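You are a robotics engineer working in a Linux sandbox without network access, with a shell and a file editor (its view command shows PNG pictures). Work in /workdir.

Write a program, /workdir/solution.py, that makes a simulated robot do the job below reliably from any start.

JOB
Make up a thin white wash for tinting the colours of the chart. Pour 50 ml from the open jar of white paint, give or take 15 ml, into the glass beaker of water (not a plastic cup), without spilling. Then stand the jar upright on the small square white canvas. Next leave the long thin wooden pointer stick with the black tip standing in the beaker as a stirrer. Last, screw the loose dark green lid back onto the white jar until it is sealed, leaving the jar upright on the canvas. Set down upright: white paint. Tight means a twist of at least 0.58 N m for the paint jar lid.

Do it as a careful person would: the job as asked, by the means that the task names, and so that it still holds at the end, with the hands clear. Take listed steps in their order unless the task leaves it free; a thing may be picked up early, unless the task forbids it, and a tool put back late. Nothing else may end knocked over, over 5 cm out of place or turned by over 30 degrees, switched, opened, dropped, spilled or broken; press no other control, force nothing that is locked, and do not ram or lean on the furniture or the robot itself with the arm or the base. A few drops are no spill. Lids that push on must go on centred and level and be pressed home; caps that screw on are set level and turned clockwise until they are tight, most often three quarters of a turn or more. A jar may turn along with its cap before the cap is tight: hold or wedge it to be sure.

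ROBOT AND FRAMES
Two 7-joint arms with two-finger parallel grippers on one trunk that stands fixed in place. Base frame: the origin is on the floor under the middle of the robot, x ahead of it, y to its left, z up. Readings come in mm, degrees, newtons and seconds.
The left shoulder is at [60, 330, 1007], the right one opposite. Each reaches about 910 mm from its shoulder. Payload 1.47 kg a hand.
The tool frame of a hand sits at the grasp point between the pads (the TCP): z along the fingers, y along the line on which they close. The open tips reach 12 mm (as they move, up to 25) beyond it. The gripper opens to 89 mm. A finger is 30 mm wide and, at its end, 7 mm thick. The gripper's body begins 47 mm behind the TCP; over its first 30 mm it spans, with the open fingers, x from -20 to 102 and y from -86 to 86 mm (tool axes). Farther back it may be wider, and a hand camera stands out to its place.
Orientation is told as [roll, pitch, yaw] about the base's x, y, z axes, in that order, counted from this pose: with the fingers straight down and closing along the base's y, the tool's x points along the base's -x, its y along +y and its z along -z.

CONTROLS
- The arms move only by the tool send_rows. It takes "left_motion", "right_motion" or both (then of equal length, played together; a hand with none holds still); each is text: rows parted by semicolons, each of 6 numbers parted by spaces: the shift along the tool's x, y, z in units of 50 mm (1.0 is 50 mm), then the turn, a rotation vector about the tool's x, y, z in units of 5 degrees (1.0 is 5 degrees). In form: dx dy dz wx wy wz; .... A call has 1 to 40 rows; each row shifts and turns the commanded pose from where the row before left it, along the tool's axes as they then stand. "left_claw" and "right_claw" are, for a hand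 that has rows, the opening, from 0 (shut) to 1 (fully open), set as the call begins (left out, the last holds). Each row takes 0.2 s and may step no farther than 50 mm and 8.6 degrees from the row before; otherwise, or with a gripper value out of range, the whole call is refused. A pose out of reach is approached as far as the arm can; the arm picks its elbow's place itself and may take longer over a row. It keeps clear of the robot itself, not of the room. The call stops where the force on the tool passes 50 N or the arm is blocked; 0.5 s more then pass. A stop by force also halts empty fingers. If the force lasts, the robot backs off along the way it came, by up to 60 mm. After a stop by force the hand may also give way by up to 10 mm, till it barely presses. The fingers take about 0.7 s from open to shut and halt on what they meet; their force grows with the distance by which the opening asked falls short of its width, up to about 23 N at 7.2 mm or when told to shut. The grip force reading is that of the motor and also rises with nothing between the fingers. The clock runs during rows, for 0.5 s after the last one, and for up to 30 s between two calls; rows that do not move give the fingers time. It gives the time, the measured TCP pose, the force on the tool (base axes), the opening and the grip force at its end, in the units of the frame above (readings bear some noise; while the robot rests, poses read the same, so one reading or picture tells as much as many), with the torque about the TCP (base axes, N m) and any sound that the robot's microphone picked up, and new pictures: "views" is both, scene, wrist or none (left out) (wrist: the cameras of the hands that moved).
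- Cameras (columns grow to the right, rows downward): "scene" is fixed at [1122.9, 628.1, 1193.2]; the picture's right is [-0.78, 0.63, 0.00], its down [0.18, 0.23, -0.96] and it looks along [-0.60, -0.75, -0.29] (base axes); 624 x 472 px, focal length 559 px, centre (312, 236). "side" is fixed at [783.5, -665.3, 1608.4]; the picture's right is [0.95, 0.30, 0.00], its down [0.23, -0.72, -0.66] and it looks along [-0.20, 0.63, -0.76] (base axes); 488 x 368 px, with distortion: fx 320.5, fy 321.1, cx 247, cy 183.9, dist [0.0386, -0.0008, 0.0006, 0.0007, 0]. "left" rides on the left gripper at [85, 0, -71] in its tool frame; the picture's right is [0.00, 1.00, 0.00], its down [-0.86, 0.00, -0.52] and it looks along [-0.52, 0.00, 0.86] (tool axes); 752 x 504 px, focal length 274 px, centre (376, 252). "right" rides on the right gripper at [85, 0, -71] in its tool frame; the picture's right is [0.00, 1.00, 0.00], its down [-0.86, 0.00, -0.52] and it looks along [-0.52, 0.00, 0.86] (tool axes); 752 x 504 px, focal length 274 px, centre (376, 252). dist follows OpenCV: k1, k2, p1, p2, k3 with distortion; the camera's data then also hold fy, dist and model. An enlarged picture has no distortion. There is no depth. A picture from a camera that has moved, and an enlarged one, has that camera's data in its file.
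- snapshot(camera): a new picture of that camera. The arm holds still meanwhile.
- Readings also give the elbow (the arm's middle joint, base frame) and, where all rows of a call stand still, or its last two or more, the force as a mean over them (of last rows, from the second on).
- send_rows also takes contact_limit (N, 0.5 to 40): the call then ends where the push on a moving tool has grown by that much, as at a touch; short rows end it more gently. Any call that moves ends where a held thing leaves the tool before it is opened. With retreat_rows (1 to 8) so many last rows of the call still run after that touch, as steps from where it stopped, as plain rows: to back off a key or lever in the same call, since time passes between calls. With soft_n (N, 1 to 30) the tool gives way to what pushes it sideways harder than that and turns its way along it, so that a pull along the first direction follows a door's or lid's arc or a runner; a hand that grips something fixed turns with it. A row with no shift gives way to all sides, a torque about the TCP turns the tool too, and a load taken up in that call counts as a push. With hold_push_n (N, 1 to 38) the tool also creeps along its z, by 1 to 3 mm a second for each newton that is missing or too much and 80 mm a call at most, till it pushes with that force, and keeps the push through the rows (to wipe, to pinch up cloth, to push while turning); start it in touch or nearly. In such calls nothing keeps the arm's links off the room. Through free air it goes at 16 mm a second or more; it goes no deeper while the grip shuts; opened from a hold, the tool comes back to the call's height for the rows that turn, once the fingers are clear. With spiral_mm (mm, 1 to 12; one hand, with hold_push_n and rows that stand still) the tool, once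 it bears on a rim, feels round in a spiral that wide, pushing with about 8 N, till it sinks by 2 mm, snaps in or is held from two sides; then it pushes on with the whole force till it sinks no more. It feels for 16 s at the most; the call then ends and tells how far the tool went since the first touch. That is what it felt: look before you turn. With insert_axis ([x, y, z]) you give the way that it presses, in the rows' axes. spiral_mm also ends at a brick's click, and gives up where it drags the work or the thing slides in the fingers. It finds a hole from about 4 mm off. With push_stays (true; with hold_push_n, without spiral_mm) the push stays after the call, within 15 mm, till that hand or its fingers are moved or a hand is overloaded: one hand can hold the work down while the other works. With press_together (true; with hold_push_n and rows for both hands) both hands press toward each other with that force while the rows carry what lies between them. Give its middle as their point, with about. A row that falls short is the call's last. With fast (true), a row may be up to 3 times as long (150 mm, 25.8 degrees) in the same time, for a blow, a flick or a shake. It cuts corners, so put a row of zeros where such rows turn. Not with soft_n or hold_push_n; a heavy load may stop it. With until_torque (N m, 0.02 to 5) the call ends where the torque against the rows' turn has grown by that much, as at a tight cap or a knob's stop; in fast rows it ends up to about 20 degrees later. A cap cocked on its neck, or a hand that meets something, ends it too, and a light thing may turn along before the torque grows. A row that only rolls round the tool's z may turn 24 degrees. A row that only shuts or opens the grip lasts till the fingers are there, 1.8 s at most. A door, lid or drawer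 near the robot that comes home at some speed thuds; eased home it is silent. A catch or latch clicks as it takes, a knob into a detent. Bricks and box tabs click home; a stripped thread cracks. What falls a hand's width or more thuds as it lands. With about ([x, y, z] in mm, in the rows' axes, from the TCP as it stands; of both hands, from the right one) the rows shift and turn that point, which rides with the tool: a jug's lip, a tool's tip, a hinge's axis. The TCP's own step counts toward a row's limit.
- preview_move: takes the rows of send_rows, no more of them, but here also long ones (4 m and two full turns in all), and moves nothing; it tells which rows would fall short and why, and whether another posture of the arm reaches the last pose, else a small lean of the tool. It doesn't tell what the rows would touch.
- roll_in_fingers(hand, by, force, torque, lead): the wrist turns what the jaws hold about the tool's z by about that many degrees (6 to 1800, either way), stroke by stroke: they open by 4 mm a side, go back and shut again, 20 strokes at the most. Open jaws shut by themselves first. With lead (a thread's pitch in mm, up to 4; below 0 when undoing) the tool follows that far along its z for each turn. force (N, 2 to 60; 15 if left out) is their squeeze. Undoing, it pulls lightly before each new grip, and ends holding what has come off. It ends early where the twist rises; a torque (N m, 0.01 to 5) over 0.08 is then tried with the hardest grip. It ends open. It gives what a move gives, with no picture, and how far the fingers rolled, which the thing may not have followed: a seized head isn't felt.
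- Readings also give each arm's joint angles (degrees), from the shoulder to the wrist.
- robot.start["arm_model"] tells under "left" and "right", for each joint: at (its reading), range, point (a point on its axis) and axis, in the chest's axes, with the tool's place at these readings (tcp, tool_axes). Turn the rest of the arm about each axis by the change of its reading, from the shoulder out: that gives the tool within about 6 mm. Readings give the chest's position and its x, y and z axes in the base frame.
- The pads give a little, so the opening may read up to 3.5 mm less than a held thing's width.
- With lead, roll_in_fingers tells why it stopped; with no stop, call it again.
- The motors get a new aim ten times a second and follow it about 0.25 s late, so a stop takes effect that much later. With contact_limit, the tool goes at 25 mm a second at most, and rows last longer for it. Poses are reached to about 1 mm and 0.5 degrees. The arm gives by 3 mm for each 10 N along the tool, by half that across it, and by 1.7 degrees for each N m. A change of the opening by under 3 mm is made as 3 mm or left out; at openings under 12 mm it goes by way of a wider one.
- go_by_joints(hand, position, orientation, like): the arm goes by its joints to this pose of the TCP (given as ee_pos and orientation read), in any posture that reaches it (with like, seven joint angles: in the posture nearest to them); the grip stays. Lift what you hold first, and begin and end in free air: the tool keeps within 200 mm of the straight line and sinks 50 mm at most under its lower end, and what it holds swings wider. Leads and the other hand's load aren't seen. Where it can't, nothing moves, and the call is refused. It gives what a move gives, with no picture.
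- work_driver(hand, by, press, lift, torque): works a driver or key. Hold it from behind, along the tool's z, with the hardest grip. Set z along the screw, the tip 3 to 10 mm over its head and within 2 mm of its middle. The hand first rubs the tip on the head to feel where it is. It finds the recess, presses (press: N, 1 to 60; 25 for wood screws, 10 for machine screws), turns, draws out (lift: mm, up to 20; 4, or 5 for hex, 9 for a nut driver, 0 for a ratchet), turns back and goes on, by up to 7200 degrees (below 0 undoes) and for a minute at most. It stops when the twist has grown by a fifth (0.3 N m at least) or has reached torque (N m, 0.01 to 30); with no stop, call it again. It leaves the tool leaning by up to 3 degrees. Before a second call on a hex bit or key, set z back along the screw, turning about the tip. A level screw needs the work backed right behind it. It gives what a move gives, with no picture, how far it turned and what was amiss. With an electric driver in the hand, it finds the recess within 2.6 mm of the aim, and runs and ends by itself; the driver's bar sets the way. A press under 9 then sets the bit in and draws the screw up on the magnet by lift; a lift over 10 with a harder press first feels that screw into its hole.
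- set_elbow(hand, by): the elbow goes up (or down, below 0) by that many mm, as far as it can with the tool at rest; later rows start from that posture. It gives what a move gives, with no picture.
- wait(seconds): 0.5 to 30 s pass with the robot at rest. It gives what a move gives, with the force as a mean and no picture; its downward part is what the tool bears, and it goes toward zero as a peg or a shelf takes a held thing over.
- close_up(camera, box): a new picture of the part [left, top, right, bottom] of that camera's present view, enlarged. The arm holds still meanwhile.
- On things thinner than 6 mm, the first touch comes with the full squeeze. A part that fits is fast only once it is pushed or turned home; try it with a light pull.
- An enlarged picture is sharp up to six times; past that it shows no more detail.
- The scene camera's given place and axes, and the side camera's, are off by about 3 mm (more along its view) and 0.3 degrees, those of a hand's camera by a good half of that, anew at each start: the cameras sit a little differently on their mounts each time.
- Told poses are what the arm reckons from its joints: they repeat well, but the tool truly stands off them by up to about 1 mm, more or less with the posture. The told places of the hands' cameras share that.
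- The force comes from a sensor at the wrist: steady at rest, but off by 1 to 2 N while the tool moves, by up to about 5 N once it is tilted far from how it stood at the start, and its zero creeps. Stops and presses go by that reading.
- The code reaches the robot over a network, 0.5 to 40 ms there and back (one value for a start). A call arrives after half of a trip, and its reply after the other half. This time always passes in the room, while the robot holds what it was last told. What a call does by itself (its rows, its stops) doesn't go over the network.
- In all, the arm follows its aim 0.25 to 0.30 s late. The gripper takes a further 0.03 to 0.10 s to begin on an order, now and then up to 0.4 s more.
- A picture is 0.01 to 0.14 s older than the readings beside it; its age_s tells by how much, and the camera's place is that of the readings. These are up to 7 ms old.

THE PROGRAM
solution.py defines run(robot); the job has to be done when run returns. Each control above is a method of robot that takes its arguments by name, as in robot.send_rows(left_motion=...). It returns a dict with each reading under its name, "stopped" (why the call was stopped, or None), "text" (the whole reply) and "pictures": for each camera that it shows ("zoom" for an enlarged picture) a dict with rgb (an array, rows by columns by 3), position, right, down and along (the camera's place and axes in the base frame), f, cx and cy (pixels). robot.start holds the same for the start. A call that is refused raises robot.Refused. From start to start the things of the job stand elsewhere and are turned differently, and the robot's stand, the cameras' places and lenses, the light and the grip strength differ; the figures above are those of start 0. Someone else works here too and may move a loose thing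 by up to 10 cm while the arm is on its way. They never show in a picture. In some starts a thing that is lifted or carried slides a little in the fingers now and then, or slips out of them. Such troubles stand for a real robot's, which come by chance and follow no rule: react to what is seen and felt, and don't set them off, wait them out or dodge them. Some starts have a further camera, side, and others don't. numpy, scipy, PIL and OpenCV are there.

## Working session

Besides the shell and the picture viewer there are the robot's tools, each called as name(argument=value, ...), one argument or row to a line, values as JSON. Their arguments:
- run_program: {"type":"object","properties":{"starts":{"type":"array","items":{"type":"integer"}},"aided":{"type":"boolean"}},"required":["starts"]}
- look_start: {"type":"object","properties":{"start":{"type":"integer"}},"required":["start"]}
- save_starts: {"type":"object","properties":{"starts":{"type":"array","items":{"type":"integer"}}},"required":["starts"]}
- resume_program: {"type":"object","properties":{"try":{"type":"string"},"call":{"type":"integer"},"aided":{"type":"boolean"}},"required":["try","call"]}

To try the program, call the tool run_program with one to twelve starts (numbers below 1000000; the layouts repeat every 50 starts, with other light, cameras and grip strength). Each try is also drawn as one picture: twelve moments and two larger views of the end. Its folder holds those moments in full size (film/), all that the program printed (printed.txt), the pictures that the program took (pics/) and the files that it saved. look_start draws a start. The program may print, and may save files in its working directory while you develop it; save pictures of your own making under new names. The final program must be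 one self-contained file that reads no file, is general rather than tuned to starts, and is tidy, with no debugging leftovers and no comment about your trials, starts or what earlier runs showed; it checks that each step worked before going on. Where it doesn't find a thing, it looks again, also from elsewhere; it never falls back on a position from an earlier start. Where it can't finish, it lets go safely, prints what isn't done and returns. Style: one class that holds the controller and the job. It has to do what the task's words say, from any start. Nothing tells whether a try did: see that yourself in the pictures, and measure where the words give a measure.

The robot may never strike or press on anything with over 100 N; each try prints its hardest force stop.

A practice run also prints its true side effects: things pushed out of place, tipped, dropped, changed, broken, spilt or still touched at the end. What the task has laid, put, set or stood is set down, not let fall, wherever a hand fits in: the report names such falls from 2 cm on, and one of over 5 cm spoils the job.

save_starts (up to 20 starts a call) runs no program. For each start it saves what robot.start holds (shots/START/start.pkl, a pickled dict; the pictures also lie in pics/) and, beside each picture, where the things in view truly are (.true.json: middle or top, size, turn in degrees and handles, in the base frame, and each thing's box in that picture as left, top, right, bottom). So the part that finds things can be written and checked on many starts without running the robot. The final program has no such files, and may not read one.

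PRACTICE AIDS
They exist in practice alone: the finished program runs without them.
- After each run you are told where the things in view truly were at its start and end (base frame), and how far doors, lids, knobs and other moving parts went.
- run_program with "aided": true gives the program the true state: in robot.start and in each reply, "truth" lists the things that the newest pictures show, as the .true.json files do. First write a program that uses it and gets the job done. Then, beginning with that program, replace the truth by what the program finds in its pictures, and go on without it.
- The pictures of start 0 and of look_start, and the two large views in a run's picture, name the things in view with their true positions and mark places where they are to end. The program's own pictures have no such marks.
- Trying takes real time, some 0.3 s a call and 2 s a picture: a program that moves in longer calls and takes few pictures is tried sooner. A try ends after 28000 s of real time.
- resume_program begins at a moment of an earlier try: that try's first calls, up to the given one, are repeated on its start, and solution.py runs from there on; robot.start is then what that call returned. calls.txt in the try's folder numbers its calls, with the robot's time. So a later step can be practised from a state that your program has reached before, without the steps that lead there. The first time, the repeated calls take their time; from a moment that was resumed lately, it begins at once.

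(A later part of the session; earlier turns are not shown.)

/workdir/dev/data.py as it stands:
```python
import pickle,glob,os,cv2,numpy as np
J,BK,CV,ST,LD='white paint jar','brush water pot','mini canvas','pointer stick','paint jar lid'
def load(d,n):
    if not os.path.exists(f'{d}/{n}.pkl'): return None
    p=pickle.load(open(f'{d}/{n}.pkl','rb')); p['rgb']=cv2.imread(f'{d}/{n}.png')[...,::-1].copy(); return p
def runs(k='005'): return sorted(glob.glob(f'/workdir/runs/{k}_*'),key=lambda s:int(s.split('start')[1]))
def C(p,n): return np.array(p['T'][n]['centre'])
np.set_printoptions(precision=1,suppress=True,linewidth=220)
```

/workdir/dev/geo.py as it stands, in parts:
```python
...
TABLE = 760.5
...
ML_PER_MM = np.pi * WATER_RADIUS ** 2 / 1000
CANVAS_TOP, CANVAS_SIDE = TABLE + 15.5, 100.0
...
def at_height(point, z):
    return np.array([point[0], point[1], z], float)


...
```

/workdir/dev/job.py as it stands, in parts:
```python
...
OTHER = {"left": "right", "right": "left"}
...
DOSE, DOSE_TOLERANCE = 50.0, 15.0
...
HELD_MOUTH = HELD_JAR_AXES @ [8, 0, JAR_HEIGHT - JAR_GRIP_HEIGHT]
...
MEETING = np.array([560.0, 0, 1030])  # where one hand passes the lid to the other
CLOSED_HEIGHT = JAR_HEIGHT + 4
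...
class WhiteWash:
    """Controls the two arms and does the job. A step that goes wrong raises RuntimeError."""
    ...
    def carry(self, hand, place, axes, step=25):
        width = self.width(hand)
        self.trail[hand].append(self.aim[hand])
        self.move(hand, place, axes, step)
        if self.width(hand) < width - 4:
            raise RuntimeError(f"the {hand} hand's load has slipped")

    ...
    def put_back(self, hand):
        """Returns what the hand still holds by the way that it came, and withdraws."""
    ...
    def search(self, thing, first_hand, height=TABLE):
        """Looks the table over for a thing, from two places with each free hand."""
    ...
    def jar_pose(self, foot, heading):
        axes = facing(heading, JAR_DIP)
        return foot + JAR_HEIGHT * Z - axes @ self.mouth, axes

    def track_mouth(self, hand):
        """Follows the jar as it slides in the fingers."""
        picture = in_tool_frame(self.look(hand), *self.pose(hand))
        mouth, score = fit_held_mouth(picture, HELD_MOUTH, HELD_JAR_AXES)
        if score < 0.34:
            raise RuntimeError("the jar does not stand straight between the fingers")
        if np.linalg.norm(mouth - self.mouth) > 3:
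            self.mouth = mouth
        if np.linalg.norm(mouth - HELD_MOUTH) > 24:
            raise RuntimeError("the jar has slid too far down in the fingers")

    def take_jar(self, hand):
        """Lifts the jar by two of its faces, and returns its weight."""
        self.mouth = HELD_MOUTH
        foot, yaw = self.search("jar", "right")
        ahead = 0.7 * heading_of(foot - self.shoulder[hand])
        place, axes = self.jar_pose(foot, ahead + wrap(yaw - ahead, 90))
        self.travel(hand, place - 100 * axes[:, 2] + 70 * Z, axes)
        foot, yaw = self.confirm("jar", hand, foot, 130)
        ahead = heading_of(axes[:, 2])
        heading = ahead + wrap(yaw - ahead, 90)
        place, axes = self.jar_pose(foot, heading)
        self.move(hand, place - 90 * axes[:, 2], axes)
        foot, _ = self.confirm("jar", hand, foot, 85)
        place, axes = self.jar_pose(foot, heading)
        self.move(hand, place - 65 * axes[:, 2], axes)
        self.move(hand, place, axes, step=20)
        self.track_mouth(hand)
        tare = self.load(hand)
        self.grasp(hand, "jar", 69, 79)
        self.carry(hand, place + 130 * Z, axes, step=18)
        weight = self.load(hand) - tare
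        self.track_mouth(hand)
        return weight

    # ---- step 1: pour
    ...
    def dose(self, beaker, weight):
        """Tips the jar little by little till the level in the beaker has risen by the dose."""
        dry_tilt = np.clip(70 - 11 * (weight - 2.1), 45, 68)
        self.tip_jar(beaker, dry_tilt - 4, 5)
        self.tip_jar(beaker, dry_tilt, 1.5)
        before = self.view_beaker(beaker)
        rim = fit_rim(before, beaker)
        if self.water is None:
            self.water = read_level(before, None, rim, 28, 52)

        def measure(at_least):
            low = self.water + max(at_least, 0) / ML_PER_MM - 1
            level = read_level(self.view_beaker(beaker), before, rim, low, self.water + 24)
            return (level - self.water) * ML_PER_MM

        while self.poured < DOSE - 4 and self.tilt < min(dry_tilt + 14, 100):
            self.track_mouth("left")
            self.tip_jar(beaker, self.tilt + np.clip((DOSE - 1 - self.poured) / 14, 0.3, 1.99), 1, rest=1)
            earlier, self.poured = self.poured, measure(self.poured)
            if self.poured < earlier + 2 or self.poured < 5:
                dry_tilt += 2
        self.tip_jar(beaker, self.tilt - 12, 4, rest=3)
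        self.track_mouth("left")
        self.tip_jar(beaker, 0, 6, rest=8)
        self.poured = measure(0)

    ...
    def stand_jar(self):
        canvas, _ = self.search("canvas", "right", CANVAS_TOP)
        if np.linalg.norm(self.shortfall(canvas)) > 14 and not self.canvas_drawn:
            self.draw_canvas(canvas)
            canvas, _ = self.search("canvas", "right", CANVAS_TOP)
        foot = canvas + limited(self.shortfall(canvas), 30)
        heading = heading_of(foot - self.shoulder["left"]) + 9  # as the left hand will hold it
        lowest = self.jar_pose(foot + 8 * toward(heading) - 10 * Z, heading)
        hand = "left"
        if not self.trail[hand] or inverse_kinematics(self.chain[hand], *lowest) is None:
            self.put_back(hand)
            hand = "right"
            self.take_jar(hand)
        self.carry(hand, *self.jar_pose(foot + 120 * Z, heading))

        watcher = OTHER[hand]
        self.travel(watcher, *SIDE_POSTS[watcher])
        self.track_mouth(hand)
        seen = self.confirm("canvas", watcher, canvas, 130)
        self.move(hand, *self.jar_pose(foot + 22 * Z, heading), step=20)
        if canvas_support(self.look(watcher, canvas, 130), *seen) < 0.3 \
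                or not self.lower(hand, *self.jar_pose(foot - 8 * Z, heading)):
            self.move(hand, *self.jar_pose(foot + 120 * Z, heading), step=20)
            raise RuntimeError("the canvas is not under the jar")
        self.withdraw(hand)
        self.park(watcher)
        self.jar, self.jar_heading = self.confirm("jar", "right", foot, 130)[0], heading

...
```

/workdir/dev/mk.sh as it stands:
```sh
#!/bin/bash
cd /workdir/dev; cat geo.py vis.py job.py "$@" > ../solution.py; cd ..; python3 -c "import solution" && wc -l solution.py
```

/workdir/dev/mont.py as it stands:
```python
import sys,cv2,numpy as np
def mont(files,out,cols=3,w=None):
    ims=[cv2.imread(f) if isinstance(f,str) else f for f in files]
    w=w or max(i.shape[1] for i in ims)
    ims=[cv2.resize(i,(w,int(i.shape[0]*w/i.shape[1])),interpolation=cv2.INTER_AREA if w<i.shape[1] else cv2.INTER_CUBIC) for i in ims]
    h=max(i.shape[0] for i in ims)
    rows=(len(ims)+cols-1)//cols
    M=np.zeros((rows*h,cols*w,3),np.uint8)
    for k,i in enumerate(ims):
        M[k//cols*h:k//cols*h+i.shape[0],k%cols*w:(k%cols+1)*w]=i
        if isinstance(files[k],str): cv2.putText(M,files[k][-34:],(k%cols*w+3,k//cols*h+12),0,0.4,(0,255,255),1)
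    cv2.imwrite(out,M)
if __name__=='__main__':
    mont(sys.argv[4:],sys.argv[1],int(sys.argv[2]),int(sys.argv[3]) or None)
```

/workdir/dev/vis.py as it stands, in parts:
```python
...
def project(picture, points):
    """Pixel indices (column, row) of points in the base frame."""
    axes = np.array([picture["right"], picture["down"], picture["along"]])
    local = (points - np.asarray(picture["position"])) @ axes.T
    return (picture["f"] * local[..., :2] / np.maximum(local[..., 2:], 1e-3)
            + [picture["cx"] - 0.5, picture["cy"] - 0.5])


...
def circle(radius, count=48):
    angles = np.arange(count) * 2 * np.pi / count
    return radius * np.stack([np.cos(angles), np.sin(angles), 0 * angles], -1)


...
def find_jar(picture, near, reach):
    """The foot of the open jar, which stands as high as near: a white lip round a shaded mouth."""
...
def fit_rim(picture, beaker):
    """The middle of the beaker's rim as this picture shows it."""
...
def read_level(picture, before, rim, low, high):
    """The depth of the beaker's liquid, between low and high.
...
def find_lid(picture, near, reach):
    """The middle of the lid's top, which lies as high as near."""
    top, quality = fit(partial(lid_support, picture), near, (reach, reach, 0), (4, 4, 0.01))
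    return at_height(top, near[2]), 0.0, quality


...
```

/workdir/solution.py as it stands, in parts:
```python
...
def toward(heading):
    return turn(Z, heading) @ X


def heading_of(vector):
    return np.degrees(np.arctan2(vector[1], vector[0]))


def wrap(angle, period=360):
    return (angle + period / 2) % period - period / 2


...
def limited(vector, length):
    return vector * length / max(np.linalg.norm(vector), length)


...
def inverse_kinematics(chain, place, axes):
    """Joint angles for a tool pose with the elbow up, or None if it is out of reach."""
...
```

View /workdir/runs/012_start23/film.png

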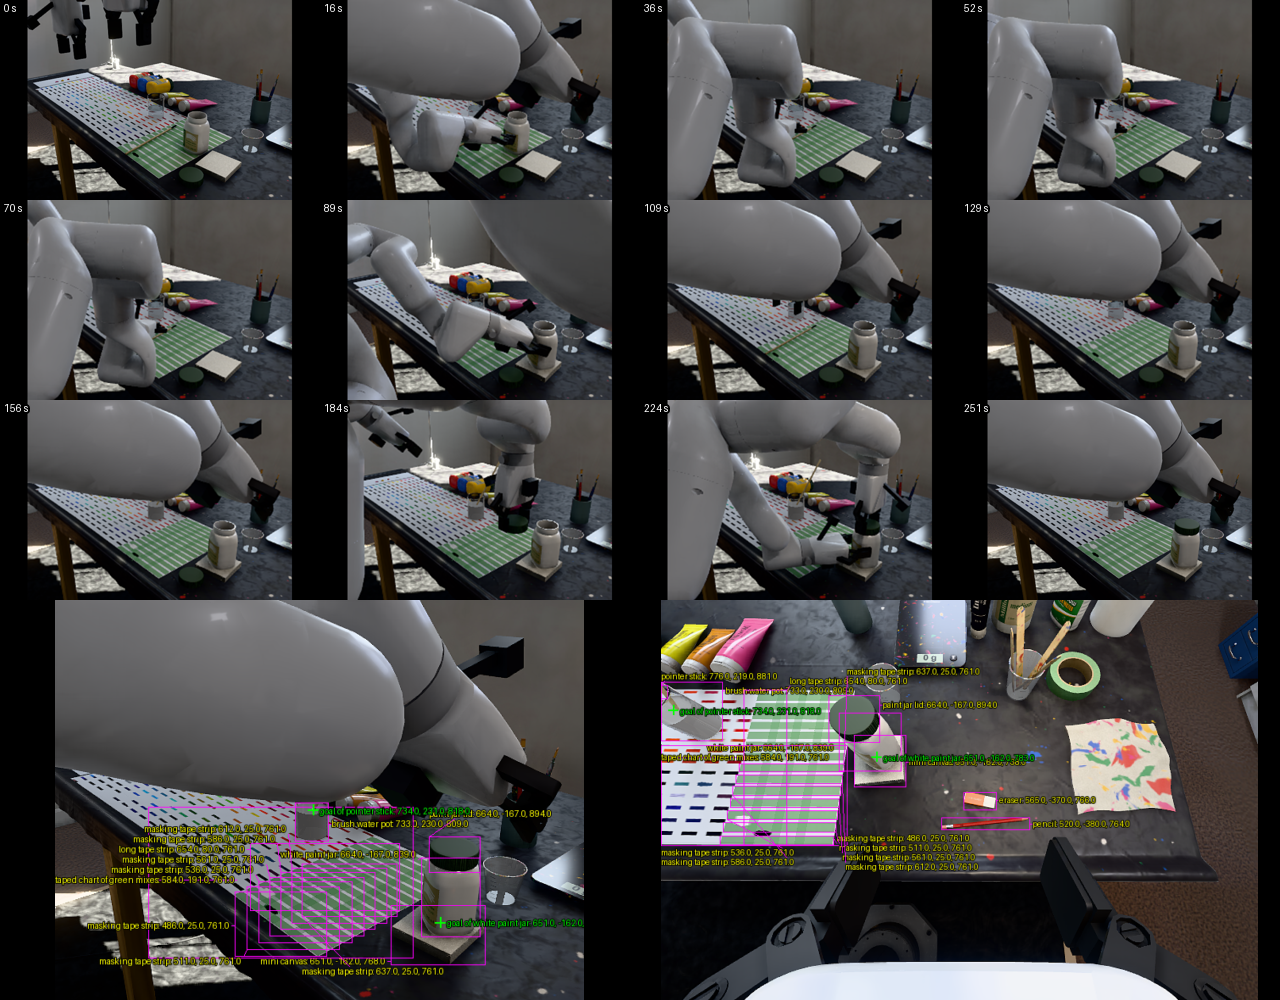

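```bash
cd /workdir; cat runs/012_start23/pics/014_zoom.json; echo; cat > dev/chk.py <<'E'
import sys,json; sys.path[:0]=['dev','.']
from data import *; from solution import *
def pic(f):
    p=json.load(open(f[:-4]+'.json')); p={k:(np.array(v,float) if isinstance(v,list) else v) for k,v in p.items()}; p['rgb']=cv2.imread(f)[...,::-1].copy(); return p
def pics(d): return sorted(glob.glob(d+'/pics/*.png'))
E
ls runs/012_start23/pics/*.png | xargs -n1 basename | tr '\n' ' '; tail -52 runs/012_start23/calls.txt | tr '\n' ';'
```

```text
{"position": [548.0, -43.0, 961.5], "right": [-0.0548, -0.9985, 0.0006], "down": [-0.8223, 0.0449, -0.5675], "along": [0.5665, -0.0317, -0.8235], "f": 510.5, "cx": 376.0, "cy": 332.9, "age_s": 0.033}
000_left.png 000_right.png 000_scene.png 000_side.png 006_zoom.png 007_zoom.png 008_zoom.png 009_zoom.png 012_zoom.png 014_zoom.png 018_left.png 024_left.png 028_zoom.png 030_left.png 033_left.png 035_zoom.png 039_zoom.png 040_left.png 042_zoom.png 043_left.png 045_zoom.png 046_left.png 048_zoom.png 049_left.png 052_zoom.png 053_left.png 055_zoom.png 056_left.png 058_zoom.png 059_left.png 062_zoom.png 063_left.png 065_zoom.png 066_left.png 068_zoom.png 069_left.png 071_zoom.png 072_left.png 075_zoom.png 076_left.png 078_zoom.png 079_left.png 081_zoom.png 084_left.png 086_zoom.png 093_zoom.png 094_zoom.png 098_left.png 099_zoom.png 101_zoom.png 110_zoom.png 111_zoom.png 112_zoom.png 115_zoom.png 117_zoom.png 118_zoom.png 121_left.png 123_left.png 135_zoom.png 148_zoom.png 150_zoom.png 151_zoom.png 152_zoom.png 153_zoom.png 154_zoom.png 156_zoom.png 157_zoom.png 171_right.png 182_right.png 214_zoom.png 131 162.9 s go_by_joints;132 163.0 s close_up;133 163.2 s close_up;134 165.2 s send_rows;135 167.6 s send_rows;136 169.4 s send_rows;137 170.3 s send_rows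;138 174.5 s send_rows;139 176.3 s send_rows;140 179.3 s send_rows;141 181.9 s send_rows;142 184.5 s send_rows;143 186.7 s send_rows;144 186.7 s snapshot;145 188.5 s send_rows;146 189.5 s send_rows;147 192.7 s send_rows;148 193.9 s send_rows;149 198.9 s send_rows;150 200.3 s send_rows;151 201.7 s send_rows;152 202.5 s send_rows;153 204.8 s go_by_joints;154 204.8 s snapshot;155 205.8 s send_rows;156 208.2 s send_rows;157 209.9 s send_rows;158 213.5 s go_by_joints;159 214.9 s send_rows;160 217.1 s send_rows;161 218.6 s send_rows;162 223.5 s send_rows;163 224.7 s send_rows;164 225.9 s send_rows;165 227.1 s send_rows;166 228.3 s send_rows;167 229.5 s send_rows;168 230.7 s send_rows;169 231.8 s send_rows;170 233.0 s send_rows;171 233.8 s send_rows;172 235.7 s send_rows;173 236.7 s send_rows;174 237.4 s send_rows;175 239.2 s send_rows;176 241.2 s send_rows;177 244.7 s go_by_joints;178 245.5 s send_rows;179 246.9 s send_rows;180 248.3 s send_rows;181 251.2 s go_by_joints;182 251.2 s close_up;
```

```bash
cd /workdir; python3 - <<'E'
import sys; sys.path[:0]=['dev','.']
from chk import *
d='runs/012_start23/pics/'
j=np.array([650,-162,CANVAS_TOP])
print('jar after set',find_jar(pic(d+'110_zoom.png'),j,30))
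print('jar before lid',find_jar(pic(d+'152_zoom.png'),j,30))
print('lid after start',find_lid(pic(d+'182_right.png'),j+CLOSED_HEIGHT*Z,30))
print('lid end',find_lid(pic(d+'214_zoom.png'),j+CLOSED_HEIGHT*Z,30))
E
python3 dev/mont.py v/a.png 2 640 runs/012_start23/pics/171_right.png runs/012_start23/pics/182_right.png runs/012_start23/pics/214_zoom.png $(ls runs/012_start23/film/*.png | sed -n 11p); ls runs/012_start23/film
```

```text
jar after set (array([ 651.8, -167.2,  776. ]), np.float64(60.0), 0.8344280123710632)
jar before lid (array([ 651.8, -167.2,  776. ]), np.float64(63.0), 0.8295782208442688)
lid after start (array([ 664.2, -168.8,  906.5]), 0.0, 0.6366533041000366)
lid end (array([ 662.5, -168.8,  906.5]), 0.0, 0.822988748550415)
00_0s.png
01_16s.png
02_36s.png
03_52s.png
04_70s.png
05_89s.png
06_109s.png
07_129s.png
08_156s.png
09_184s.png
10_224s.png
11_251s.png
```

View /workdir/v/a.png

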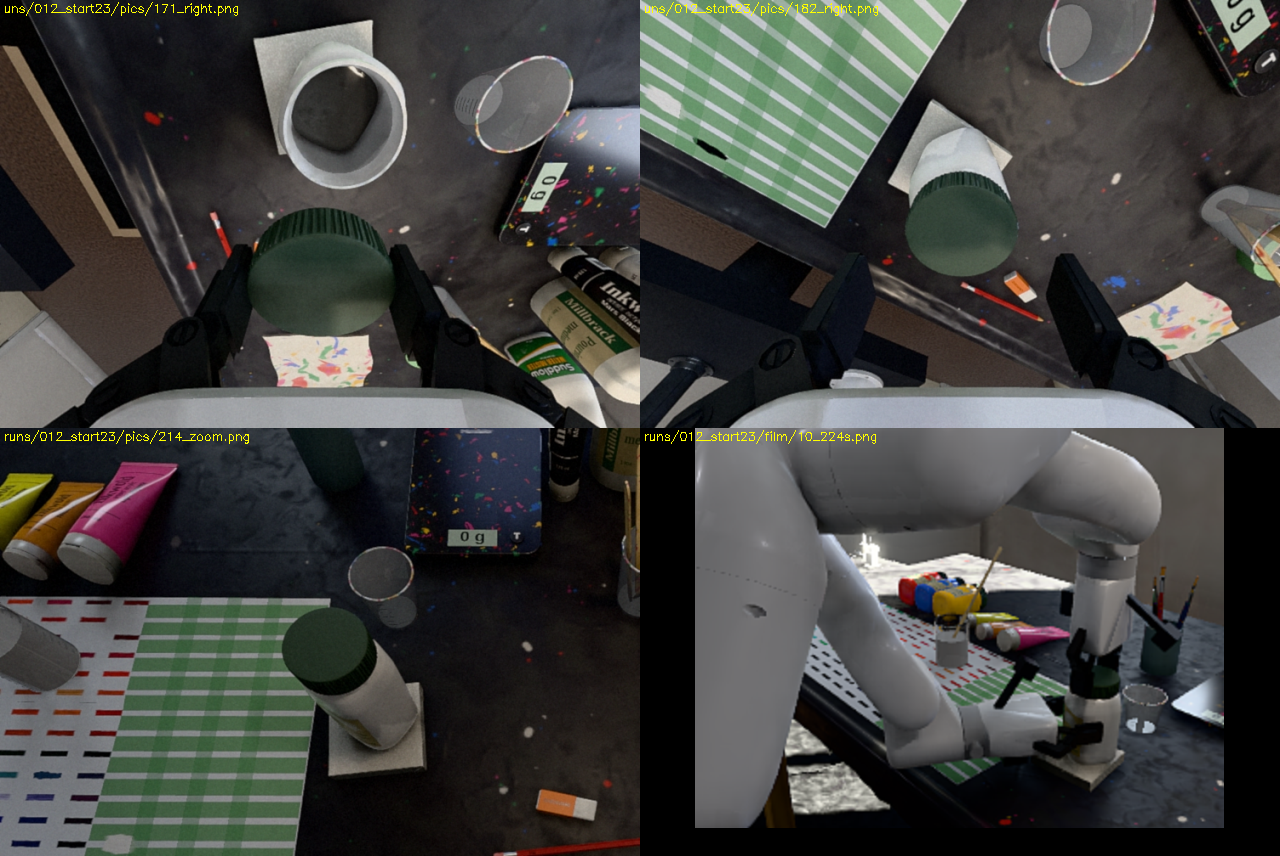

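```bash
cd /workdir; cat > dev/lv2.py <<'E'
import sys; sys.path[:0]=['dev','.']
from chk import *
cols=[]
for d in runs(sys.argv[1]):
    s=d.split('start')[1]
    if len(sys.argv)>2 and s not in sys.argv[2:]: continue
    fs=[f for f in pics(d) if 'zoom' in f]; js=[json.load(open(f[:-4]+'.json')) for f in fs]
    P=np.array([j['position'] for j in js]); near=(np.linalg.norm(P[:,None]-P,axis=-1)<1.5)&(P[:,2]<960)
    idx=np.where(near[np.argmax(near.sum(1))])[0]
    if len(idx)<6: continue
    ps=[pic(fs[i]) for i in idx][1:]; b=ps[0]
    h,w=b['rgb'].shape[:2]; ray=b['along']+b['right']*(w/2-b['cx'])/b['f']+b['down']*(h/2-b['cy'])/b['f']
    c=b['position']+ray*(TABLE+63-b['position'][2])/ray[2]
    rim=fit_rim(b,at_height(c,TABLE)); w0=read_level(b,None,rim,28,52)
    ls=[read_level(p,b,rim,w0-1,w0+24) for p in ps[1:]]
    print(s,'water',w0,[round((l-w0)*ML_PER_MM) for l in ls])
    col=[]
    for p,lv in ((b,w0),(ps[-1],ls[-1])):
        im=p['rgb'][...,::-1].copy()
        for u in project(p,rim+(lv-94)*Z+circle(32.85,16)): cv2.circle(im,tuple(np.round(u).astype(int)),1,(0,0,255),-1)
        c=project(p,rim-50*Z).astype(int); im=np.pad(im,((200,200),(200,200),(0,0)))[c[1]+40:c[1]+360,c[0]+60:c[0]+340].copy()
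        cv2.putText(im,f'{s} {lv}',(4,14),0,.5,(0,255,255),1); col.append(im)
    cols.append(np.vstack(col))
while len(cols)%5 and len(cols)>5: cols.append(0*cols[0])
cv2.imwrite('v/a.png',np.vstack([np.hstack(cols[i:i+5]) for i in range(0,len(cols),5)]))
E
python3 dev/lv2.py 012
```

```text
20 water 40.75 [2, 2, 2, 2, 2, 8, 12, 19, 34, 46, 53, 53]
21 water 40.5 [0, 0, 0, 0, 0, 0, 0, 7, 12, 19, 30, 45, 53, 60]
22 water 39.25 [1, 2, 1, 1, 8, 14, 21, 34, 47, 53]
23 water 40.5 [1, 1, 1, 1, 1, 1, 1, 5, 10, 18, 30, 42, 53, 57]
24 water 41.0 [1, 1, 1, 1, 3, 8, 12, 24, 39, 50, 53]
25 water 39.5 [0, 0, 0, 0, 0, 8, 8, 17, 25, 37, 47, 53]
26 water 39.5 [-1, 0, 0, 0, 0, 9, 14, 28, 40, 49, 51]
27 water 40.5 [0, 0, 0, 0, 6, 8, 11, 22, 36, 43, 52, 56]
28 water 40.0 [0, 0, 0, 0, 0, 0, 8, 14, 21, 36, 47, 50]
```

View /workdir/v/a.png

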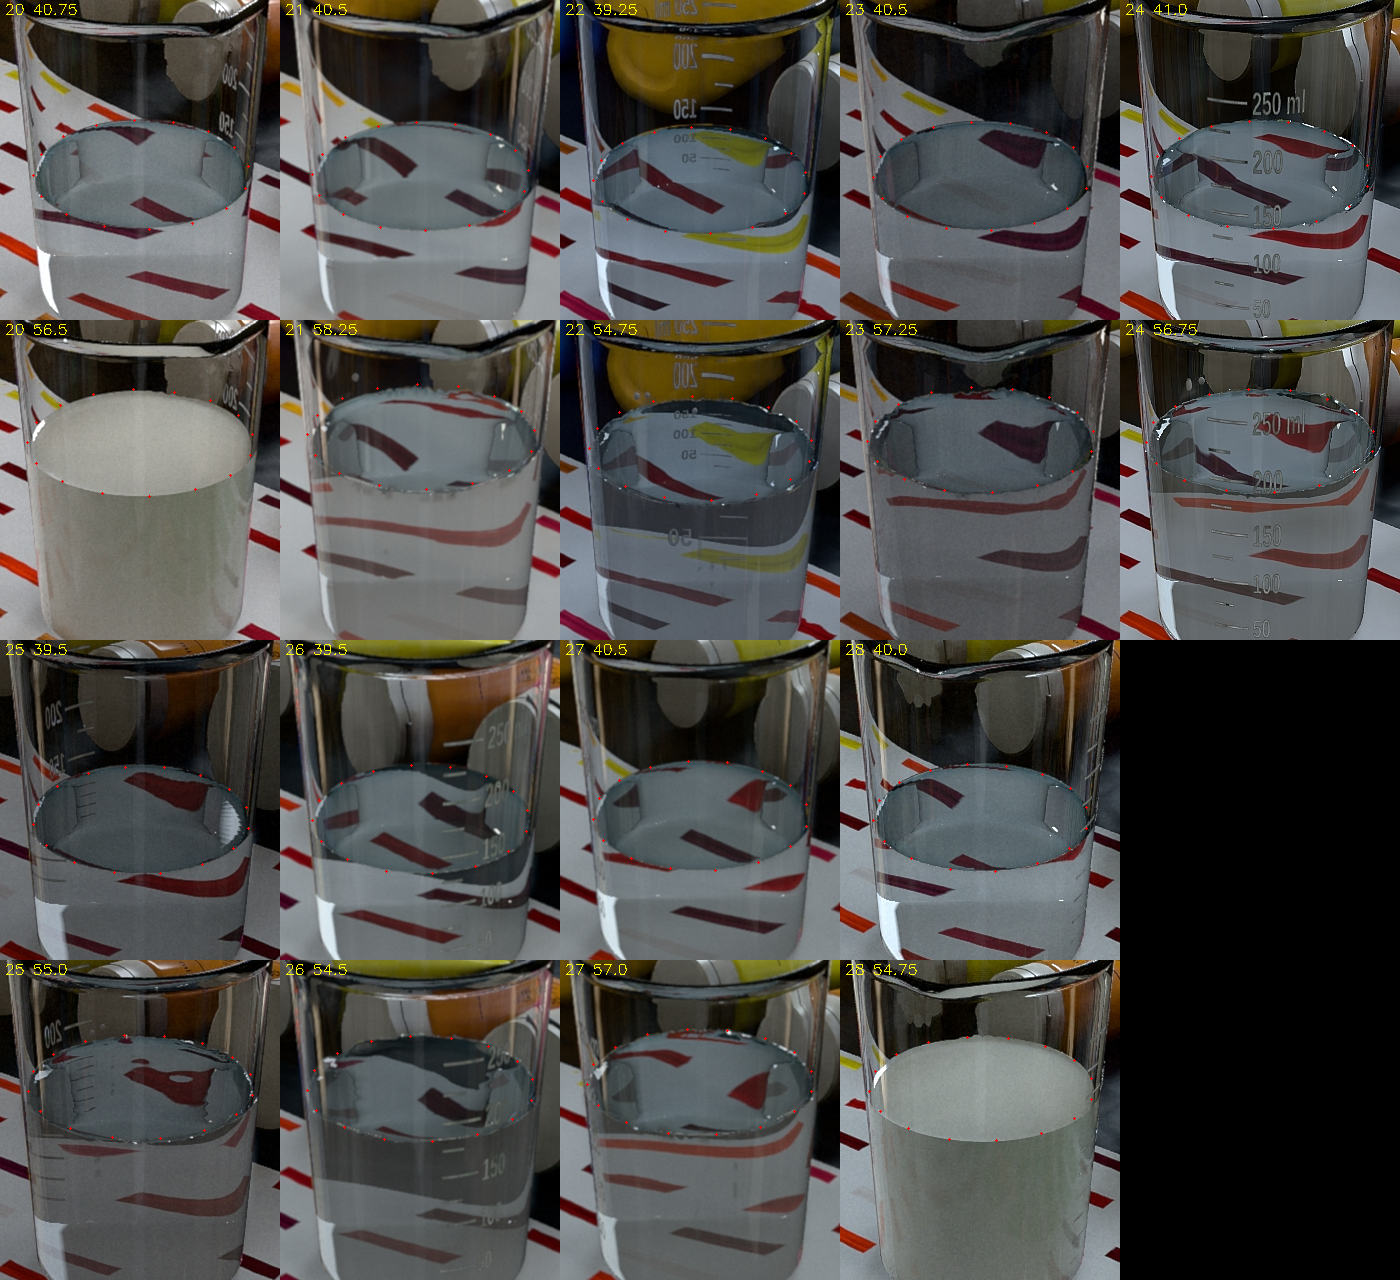

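```bash
cd /workdir; python3 - <<'E'
p='dev/job.py'; s=open(p).read()
def rep(a,b):
    global s
    assert s.count(a)==1,(a,s.count(a)); s=s.replace(a,b)
rep('''    def take_jar(self, hand):
        """Lifts the jar by two of its faces, and returns its weight."""
        self.mouth = HELD_MOUTH
        foot, yaw = self.search("jar", "right")
        ahead = 0.7 * heading_of(foot - self.shoulder[hand])
        place, axes = self.jar_pose(foot, ahead + wrap(yaw - ahead, 90))
''','''    def lift_jar(self, hand, foot, yaw, height):
        """Lifts the jar by two of its faces, and returns its weight."""
        self.mouth = HELD_MOUTH
        place, axes = self.jar_pose(foot, self.jar_face(hand, foot, yaw))
''')
rep('''        self.carry(hand, place + 130 * Z, axes, step=18)
        weight = self.load(hand) - tare
        self.track_mouth(hand)
        return weight
''','''        self.carry(hand, place + height * Z, axes, step=18)
        weight = self.load(hand) - tare
        self.track_mouth(hand)
        return weight

    def offer_jar(self, giver, foot, yaw):
        """Stands the jar anew, turned or drawn nearer just so far that both hands reach it."""
        for shift, new_yaw in product((0, 30, 60, 90), (0, -15, 15, -30, 30, 45)):
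            spot = foot + limited(at_height(MEETING, TABLE) - foot, shift)
            headings = {hand: self.jar_face(hand, spot, new_yaw) for hand in OTHER}
            if all(self.reaches_jar(hand, spot + 15 * X, headings[hand]) for hand in OTHER):
                break
        else:
            raise RuntimeError("there is no spot near the jar that both hands reach")
        self.lift_jar(giver, foot, yaw, 45)
        self.trail[giver] = [self.jar_pose(spot + height * Z, headings[giver]) for height in (0, 40)]
        self.put_back(giver)

    def take_jar(self, hand):
        """Finds and lifts the jar, and returns its weight."""
        foot, yaw = self.search("jar", "right")
        if not self.reaches_jar(hand, foot, self.jar_face(hand, foot, yaw)):
            self.offer_jar(OTHER[hand], foot, yaw)
            foot, yaw = self.search("jar", "right")
        return self.lift_jar(hand, foot, yaw, 130)
''')
rep('''    def track_mouth(self, hand):
''','''    def jar_face(self, hand, foot, yaw):
        """The heading by which the hand comes most easily square to one of the jar's faces."""
        ahead = 0.7 * heading_of(foot - self.shoulder[hand])
        return ahead + wrap(yaw - ahead, 90)

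    def reaches_jar(self, hand, foot, heading):
        farthest = self.jar_pose(foot + 8 * toward(heading) - 10 * Z, heading)
        return inverse_kinematics(self.chain[hand], *farthest) is not None

    def track_mouth(self, hand):
''')
rep('''        lowest = self.jar_pose(foot + 8 * toward(heading) - 10 * Z, heading)
        hand = "left"
        if not self.trail[hand] or inverse_kinematics(self.chain[hand], *lowest) is None:
''','''        hand = "left"
        if not (self.trail[hand] and self.reaches_jar(hand, foot, heading)):
''')
rep("while self.poured < DOSE - 4 and","while self.poured < DOSE - 7 and")
rep("(DOSE - 1 - self.poured) / 14","(DOSE - 3 - self.poured) / 14")
open(p,'w').write(s)
E
bash dev/mk.sh; cat > dev/reach3.py <<'E'
import sys,pickle,time; sys.path[:0]=['.','dev']
from solution import *
class R: start=pickle.load(open('shots/0/start.pkl','rb'))
w=WhiteWash(R)
def plan(foot,yaw):
    ok={h:w.reaches_jar(h,foot,w.jar_face(h,foot,yaw)) for h in OTHER}
    if all(ok.values()): return '    both  '
    if not any(ok.values()): return '    NONE  '
    for shift,ny in product((0,30,60,90),(0,-15,15,-30,30,45)):
        spot=foot+limited(at_height(MEETING,TABLE)-foot,shift)
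        hs={h:w.jar_face(h,spot,ny) for h in OTHER}
        if all(w.reaches_jar(h,spot+15*X,hs[h]) for h in OTHER): return '%s%2d %3d/%3d'%('L' if ok['left'] else 'R',shift,hs['left'],hs['right'])
    return '  nospot  '
for y in (100,50,0,-50,-100,-150,-200):
    print('%5d'%y,*['%12s'%plan(np.array([x,y,TABLE]),0) for x in (520,570,620,670,720,770,820)])
for yaw in (-3,3): print(yaw,[plan(np.array([x,y,TABLE]),yaw) for x,y in ((720,-50),(670,-100),(720,0),(720,-100))])
t=time.process_time(); plan(np.array([770,-200,TABLE]),0); print(time.process_time()-t)
E
python3 dev/reach3.py
```

```text
1095 solution.py
  100       both         both         both         both    L 0  15/ 15  L 0  14/ 15       both  
   50       both         both         both         both         both    L 0 -45/ 45  L30 -44/ 44
    0       both         both         both         both         both         both         NONE  
  -50       both         both         both         both         both    R 0 -45/ 44  R30 -45/ 45
 -100       both         both         both         both    R 0 -14/-15  R 0 -14/-15       both  
 -150       both         both    R 0 -14/-14  R 0 -14/-15  R 0 -30/-30  R 0 -15/-15  R30 -15/-15
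 -200  R 0 -14/-15  R 0 -15/-15  R 0 -15/-15  R 0 -29/-30  R 0 -15/-15  R30 -15/-14  R60 -15/-15
-3 ['    both  ', '    both  ', '    both  ', 'R 0 -14/-15']
3 ['    both  ', 'R 0   0/  0', '    both  ', 'R 0 -14/-15']
0.14174504399999988
```

```bash
cd /workdir; cat > /tmp/t.py <<'E'
import sys,pickle,time; sys.path[:0]=['.','dev']
from solution import *
np.set_printoptions(precision=0,suppress=True,linewidth=200)
class R: start=pickle.load(open('shots/0/start.pkl','rb'))
w=WhiteWash(R)
for y,h in ((-100,0),(-50,0),(-50,3),(-100,-15)):
  for x in range(700,860,15):
    f=np.array([x,y,TABLE]); print(y,h,x,inverse_kinematics(w.chain['left'],*w.jar_pose(f+8*toward(h)-10*Z,h)))
for r in range(780,900,15):
    f=at_height(w.shoulder['left']+r*toward(-42),CANVAS_TOP); h=-33; print(r,inverse_kinematics(w.chain['left'],*w.jar_pose(f+8*toward(h)-10*Z,h)))
E
python3 /tmp/t.py | grep -v None
```

```text
-100 0 820 [ 48. 104. -98.  28.  53.  25.  56.]
-50 0 700 [ 48.  71.   0.  65.  77. -44. -48.]
-50 0 715 [ 47.  74.   0.  58.  81. -43. -54.]
-50 0 730 [ 46.  78.   0.  47.  86. -41. -62.]
-50 0 835 [ 54. 104. -88.  42.  61.  16.  40.]
-50 0 850 [ 44. 104. -93.  28.  54.  20.  50.]
-50 3 700 [ 49.  75.   0.  56.  85. -46. -56.]
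-50 3 715 [ 48.  79.   0.  45.  90. -45. -64.]
-100 -15 700 [ 46.  66.   0.  76.  51. -37. -31.]
-100 -15 715 [ 45.  69.   0.  71.  53. -35. -34.]
-100 -15 730 [ 45.  71.   0.  65.  56. -33. -39.]
-100 -15 745 [ 44.  75.   0.  58.  62. -30. -45.]
-100 -15 760 [ 44.  80.   0.  44.  75. -27. -60.]
-100 -15 775 [ 58.  86. -42.  51.  81.  -9. -27.]
-100 -15 790 [ 57.  90. -50.  49.  75.  -5. -13.]
-100 -15 805 [ 55.  94. -57.  43.  68.  -1.  -0.]
-100 -15 820 [ 50.  97. -62.  36.  58.   2.  13.]
780 [ 48.  61.   0.  86.  25. -35. -15.]
795 [ 48.  64.   0.  80.  27. -32. -17.]
810 [ 49.  67.   0.  74.  30. -29. -20.]
825 [ 49.  70.   0.  67.  35. -26. -25.]
840 [ 50.  74.   0.  57.  44. -22. -35.]
855 [ 56.  82. -15.  42.  68. -13. -46.]
870 [ 59.  88. -34.  38.  61.  -5. -20.]
```

```bash
cd /workdir; python3 - <<'E'
p='dev/job.py'; s=open(p).read()
def rep(a,b):
    global s
    assert s.count(a)==1,(a,s.count(a)); s=s.replace(a,b)
rep('''        farthest = self.jar_pose(foot + 8 * toward(heading) - 10 * Z, heading)
        return inverse_kinematics(self.chain[hand], *farthest) is not None
''','''        """True if the hand gets there with a little to spare and its elbow above the shoulder."""
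        farthest = self.jar_pose(foot + 8 * toward(heading) - 10 * Z, heading)
        joints = inverse_kinematics(self.chain[hand], *farthest)
        return joints is not None and joints[1] < 85
''')
rep("product((0, 30, 60, 90), (0, -15, 15, -30, 30, 45))","product((0, 30, 60, 90), (0, -15, 15, -30, 30))")
open(p,'w').write(s)
E
bash dev/mk.sh; python3 dev/reach3.py; cat dev/lg.sh; bash dev/mk.sh dbg.py
```

```text
1097 solution.py
  100       both         both         both         both    L 0  15/ 15  L30  14/ 15  L60 -44/ 45
   50       both         both         both         both         both    L 0 -45/ 45  L60 -45/ 45
    0       both         both         both         both         both         both         NONE  
  -50       both         both         both         both         both    R 0 -45/ 44  R60 -44/ 45
 -100       both         both         both         both    R 0 -14/-15  R30 -15/-15  R60 -45/ 45
 -150       both         both    R 0 -14/-14  R 0 -14/-15  R 0 -30/-30  R30 -45/ 45  R90 -15/-15
 -200  R 0 -14/-15  R 0 -15/-15  R 0 -15/-15  R 0 -29/-30  R 0 -30/-30  R60 -30/-30  R90 -45/ 45
-3 ['    both  ', '    both  ', '    both  ', 'R 0 -14/-15']
3 ['    both  ', 'R 0 -15/-15', '    both  ', 'R 0 -14/-15']
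0.21930601299999974
#!/bin/bash
# compact view of a log: lg.sh run from to
sed -n "${2:-1},${3:-9999}p" /workdir/runs/$1/log.txt | sed -E 's/^([0-9]+) [0-9.]+ /\1 /; s/, /,/g; s/<[a-z_]+<[a-z_]+ / /; s/the force on the tool changed.*/touch/; s/-?0\.0([],])/0\1/g' | cut -c1-170
1167 solution.py
```

run_program(
  starts=[23,29],
)

```text
start 23: the program ran to its end; ended at 268 s after 193 calls; force stops 0; side effects: none; picture: runs/013_start23/film.png
truly, at the start (base frame, mm): white paint jar middle [670.0, -50.0, 824.0], turned -90.0 degrees; brush water pot middle [733.0, 230.0, 809.0], turned 41.0 degrees; mini canvas middle [647.0, -162.0, 768.0], turned -82.0 degrees; pointer stick middle [606.0, 95.0, 765.0], turned 8.0 degrees; masking tape strip middle [486.0, 25.0, 761.0], turned -90.0 degrees; masking tape strip middle [511.0, 25.0, 761.0], turned -90.0 degrees; masking tape strip middle [536.0, 25.0, 761.0], turned -90.0 degrees; taped chart of green mixes middle [584.0, 191.0, 761.0], turned -90.0 degrees; masking tape strip middle [561.0, 25.0, 761.0], turned -90.0 degrees; masking tape strip middle [586.0, 25.0, 761.0], turned -90.0 degrees; paint jar lid middle [540.0, -150.0, 771.0], turned -90.0 degrees; masking tape strip middle [612.0, 25.0, 761.0], turned -90.0 degrees
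truly, at the end (base frame, mm): white paint jar middle [664.0, -169.0, 839.0], turned -124.0 degrees; brush water pot middle [733.0, 230.0, 809.0], turned 41.0 degrees; mini canvas middle [649.0, -162.0, 768.0], turned -83.0 degrees; pointer stick middle [775.0, 216.0, 880.0], turned 161.0 degrees; paint jar lid middle [664.0, -169.0, 894.0], turned -87.0 degrees; pencil middle [520.0, -380.0, 764.0], turned -84.0 degrees; eraser middle [565.0, -370.0, 766.0], turned -102.0 degrees; taped chart of green mixes middle [584.0, 191.0, 761.0], turned -90.0 degrees; masking tape strip middle [486.0, 25.0, 761.0], turned -90.0 degrees; masking tape strip middle [511.0, 25.0, 761.0], turned -90.0 degrees; masking tape strip middle [536.0, 25.0, 761.0], turned -90.0 degrees; masking tape strip middle [561.0, 25.0, 761.0], turned -90.0 degrees; long tape strip middle [654.0, 80.0, 761.0], turned -90.0 degrees; masking tape strip middle [586.0, 25.0, 761.0], turned -90.0 degrees; masking tape strip middle [612.0, 25.0, 761.0], turned -90.0 degrees; masking tape strip middle [637.0, 25.0, 761.0], turned -90.0 degrees
truly, parts that move: ochre tube lid turns from 0 (shut) to 150 (open) degrees: -0 at the start, -0 to -0 on the way, -0 at the end; lemon tube lid turns from 0 (shut) to 150 (open) degrees: -0 at the start, -0 to -0 on the way, -0 at the end; magenta tube lid turns from 0 (shut) to 150 (open) degrees: 0 at the start, 0 to 0 on the way, 0 at the end; paint scale tare button slides from 0 (shut) to 2 (open) mm: -0 at the start, -0 to -0 on the way, -0 at the end
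close_jar: the fingers did not get down round the lid
Done: about 51 ml poured, the stirrer stands, and the lid took 0.76 N m after 260 degrees.

start 29: the program ran to its end; ended at 353 s after 253 calls; force stops 0; side effects: none; picture: runs/013_start29/film.png
truly, at the start (base frame, mm): white paint jar middle [720.0, -100.0, 824.0], turned -90.0 degrees; brush water pot middle [841.0, 172.0, 809.0], turned 88.0 degrees; mini canvas middle [704.0, -351.0, 768.0], turned -176.0 degrees; pointer stick middle [656.0, 44.0, 765.0], turned 8.0 degrees; masking tape strip middle [536.0, -25.0, 761.0], turned -90.0 degrees; masking tape strip middle [561.0, -25.0, 761.0], turned -90.0 degrees; masking tape strip middle [586.0, -25.0, 761.0], turned -90.0 degrees; paint jar lid middle [590.0, -200.0, 771.0], turned -90.0 degrees; taped chart of green mixes middle [634.0, 141.0, 761.0], turned -90.0 degrees; masking tape strip middle [611.0, -25.0, 761.0], turned -90.0 degrees; masking tape strip middle [636.0, -25.0, 761.0], turned -90.0 degrees
truly, at the end (base frame, mm): white paint jar middle [685.0, -336.0, 839.0], turned -133.0 degrees; brush water pot middle [841.0, 172.0, 809.0], turned 88.0 degrees; mini canvas middle [688.0, -333.0, 768.0], turned -176.0 degrees; pointer stick middle [884.0, 170.0, 881.0], turned 171.0 degrees; paint jar lid middle [685.0, -336.0, 894.0], turned -90.0 degrees; pencil middle [570.0, -430.0, 764.0], turned -84.0 degrees; eraser middle [615.0, -420.0, 766.0], turned -102.0 degrees; taped chart of green mixes middle [634.0, 141.0, 761.0], turned -90.0 degrees; masking tape strip middle [536.0, -25.0, 761.0], turned -90.0 degrees; masking tape strip middle [561.0, -25.0, 761.0], turned -90.0 degrees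; masking tape strip middle [586.0, -25.0, 761.0], turned -90.0 degrees; masking tape strip middle [611.0, -25.0, 761.0], turned -90.0 degrees
truly, parts that move: ochre tube lid turns from 0 (shut) to 150 (open) degrees: -0 at the start, -0 to -0 on the way, -0 at the end; lemon tube lid turns from 0 (shut) to 150 (open) degrees: -0 at the start, -0 to -0 on the way, -0 at the end; magenta tube lid turns from 0 (shut) to 150 (open) degrees: 0 at the start, 0 to 0 on the way, 0 at the end; paint scale tare button slides from 0 (shut) to 2 (open) mm: -0 at the start, -0 to -0 on the way, -0 at the end
pour_paint: the jar has slid too far down in the fingers
Done: about 54 ml poured, the stirrer stands, and the lid took 0.79 N m after 276 degrees.
```

```bash
cd /workdir; n=$(grep -n "SEE fit lid_support" runs/013_start23/log.txt | head -1 | cut -d: -f1); bash dev/lg.sh 013_start23 $((n-4)) $((n+34))
```

```text
152 move R [542.0,-149.9,950] h-179/d90 j [1,10,21,108,-4,62,-157] F [0.8,-0.3,-0.4] [0.04,0.12,0] w 68.7
153 move R [541.5,-150.1,949.4] h135/d90 j [4,10,18,108,-3,62,-112] F [1.2,-0.1,-0.6] [0.01,0.18,0] w 68.7
154 move R [541.6,-150.5,949.6] h89/d90 j [7,10,14,108,-2,62,-67] F [0.7,-0.3,-0.2] [0.04,0.11,0] w 68.7
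155 move R [660.1,-231.6,949.6] h89/d90 j [2,28,10,82,-5,70,-77] F [0.6,0,-0.4] [0,0.08,0] w 68.7
156   SEE fit lid_support [1.0,-0.8,3.0] 0.52
156   SEE fit mouth_support [2.8,0.5,-0.8] 0.56
157 move R [662.4,-168.3,950.5] h90/d90 j [7,32,11,76,-6,73,-71] F [0.7,-0.2,-0.6] [0.02,0.1,0] w 68.7
158 move R [662.3,-168.2,931.5] h89/d90 j [9,32,9,78,-5,70,-72] F [0.5,0,-0.4] [0,0.08,0] w 68.7
159 lower R [663.0,-168.0,909.2] h89/d90 j [9,34,9,81,-5,66,-72] F [0.4,-0.1,0.7] [-0.01,0.12,0.01] w 68.7
159   TEXT ["stopped in row 13 (right hand): touch
160 start_lid<close_jar R [663.3,-168.0,908.8] h89/d90 j [9,34,9,80,-5,66,-72] F [-1.4,-0.3,9.1] [-0.05,0.34,0] w 68.7
161 twist R [664.2,-169.1,907.5] h-41/d89 j [24,33,-13,82,8,65,51] F [-0.4,-1.4,10] [-0.29,0.26,0.06] w 68.7
162 release R [664.1,-169.0,907.7] h-41/d89 j [25,33,-13,82,7,65,51] F [0.9,0.3,-0.3] [-0.05,0.13,0] w 88.8
163 move R [661.2,-167.2,942.2] h-41/d90 j [24,32,-13,78,7,70,52] F [0.9,0.2,-0.7] [-0.04,0.13,0.01] w 88.8
164 move R [663.3,-167.6,949.6] h-41/d89 j [24,32,-13,77,7,71,52] F [1.1,0,-0.4] [-0.01,0.15,0] w 88.8
165 travel R [663.0,-168.1,949.4] h39/d90 j [15,32,1,76,0,72,-24] F [0.9,0,-0.6] [0,0.12,0] w 88.8
166   SEE find_lid ('#166',[663.0,-168.0,906.5],24) -> ([663.8,-168.2,906.5],0,0.66) 0.1s
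167 move R [662.6,-167.4,931.2] h39/d90 j [15,32,1,79,0,69,-24] F [0.6,0.3,-0.3] [-0.04,0.08,0.01] w 88.8
168 lower R [663.1,-168.2,909.3] h39/d90 j [14,33,1,81,-1,66,-24] F [0.8,0.1,-0.2] [-0.01,0.11,0] w 88.8
169 grasp R [663.2,-168.3,908.9] h39/d90 j [14,33,1,81,-1,66,-24] F [0.5,0.2,-0.4] [-0.03,0.09,0.01] w 68.7
170 travel L [583.0,-120.3,888.1] h-31/d-2 j [43,35,2,116,-165,64,171] F [0.6,0,0.2] [0.04,0,-0.09] w 88.8
171 move L [596.2,-128.3,835.9] h-31/d-2 j [42,44,3,110,-166,68,172] F [0.9,-0.3,0] [0.03,-0.03,-0.06] w 88.8
172 move L [647.0,-158.7,835.8] h-31/d-2 j [41,52,3,94,-167,60,170] F [0.1,-0.4,-0.1] [0.02,-0.04,0.01] w 88.8
173 grasp L [646.9,-158.5,835.9] h-31/d-2 j [40,52,3,95,-167,60,171] F [-0.5,-1.3,0.2] [0.08,-0.04,-0.1] w 72.9
174 twist R [664.1,-168.2,907.3] h-82/d90 j [29,34,-19,81,12,66,90] F [1.4,0.9,2.9] [-0.04,0.36,-0.39] w 68.7
174   TEXT ['stopped in row 22 (right hand): the torque grew by the amount asked; the commanded pose is now the measured one']
175 twist R [664.0,-168.1,907.0] h-83/d90 j [29,35,-19,81,12,66,91] F [-0.3,-0.2,1.7] [-0.09,-0.07,0.38] w 68.7
176 twist R [663.7,-168.2,907.1] h-85/d90 j [29,35,-20,81,12,66,94] F [0.6,-0.2,0.7] [-0.02,0.3,0.48] w 68.7
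177 twist R [663.6,-168.2,907.1] h-88/d90 j [30,35,-20,81,12,67,96] F [0.3,-0.5,-0.6] [-0.03,-0.08,0.6] w 68.7
178 twist R [663.6,-168.3,907.0] h-90/d90 j [30,35,-20,81,12,67,98] F [2.0,-0.7,-0.3] [0.12,0.07,0.63] w 68.7
179 twist R [663.6,-168.4,907.0] h-92/d90 j [30,35,-21,81,13,67,100] F [0.2,-1.0,-0.1] [-0.02,0.02,0.7] w 68.7
180 twist R [663.8,-168.6,907.0] h-94/d90 j [30,35,-21,81,13,67,102] F [1.2,-1.0,-0.4] [-0.08,-0.01,0.76] w 68.7
181 twist R [664.0,-168.7,907.0] h-97/d90 j [31,35,-22,81,13,66,104] F [1.7,-1.7,-0.4] [-0.1,0.16,0.83] w 68.7
182 twist R [663.9,-168.2,907.0] h-96/d90 j [31,35,-21,81,13,66,104] F [3.3,-1.0,-0.5] [0.02,0.05,0.31] w 68.7
183 release L [647.3,-158.9,835.3] h-31/d-2 j [40,52,3,94,-168,60,171] F [0.7,-0.2,0] [0.02,-0.02,-0.06] w 88.8
184 release R [663.5,-168.1,906.6] h-96/d90 j [31,35,-22,81,13,66,104] F [0.7,0,-0.5] [0,0.11,0] w 88.8
185 release L [647.3,-158.7,835.0] h-31/d-2 j [40,52,3,94,-168,60,171] F [0.6,-0.2,0.1] [0.03,-0.02,-0.05] w 88.8
186 withdraw L [596.1,-127.7,833.5] h-31/d-2 j [41,45,4,110,-167,68,172] F [0.8,-0.2,0.2] [0.03,-0.01,-0.08] w 88.8
187 withdraw L [561.5,-107.0,949.0] h-31/d-2 j [40,23,6,123,-164,60,169] F [1.0,-0.2,-0.1] [0.02,-0.04,-0.08] w 88.8
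```

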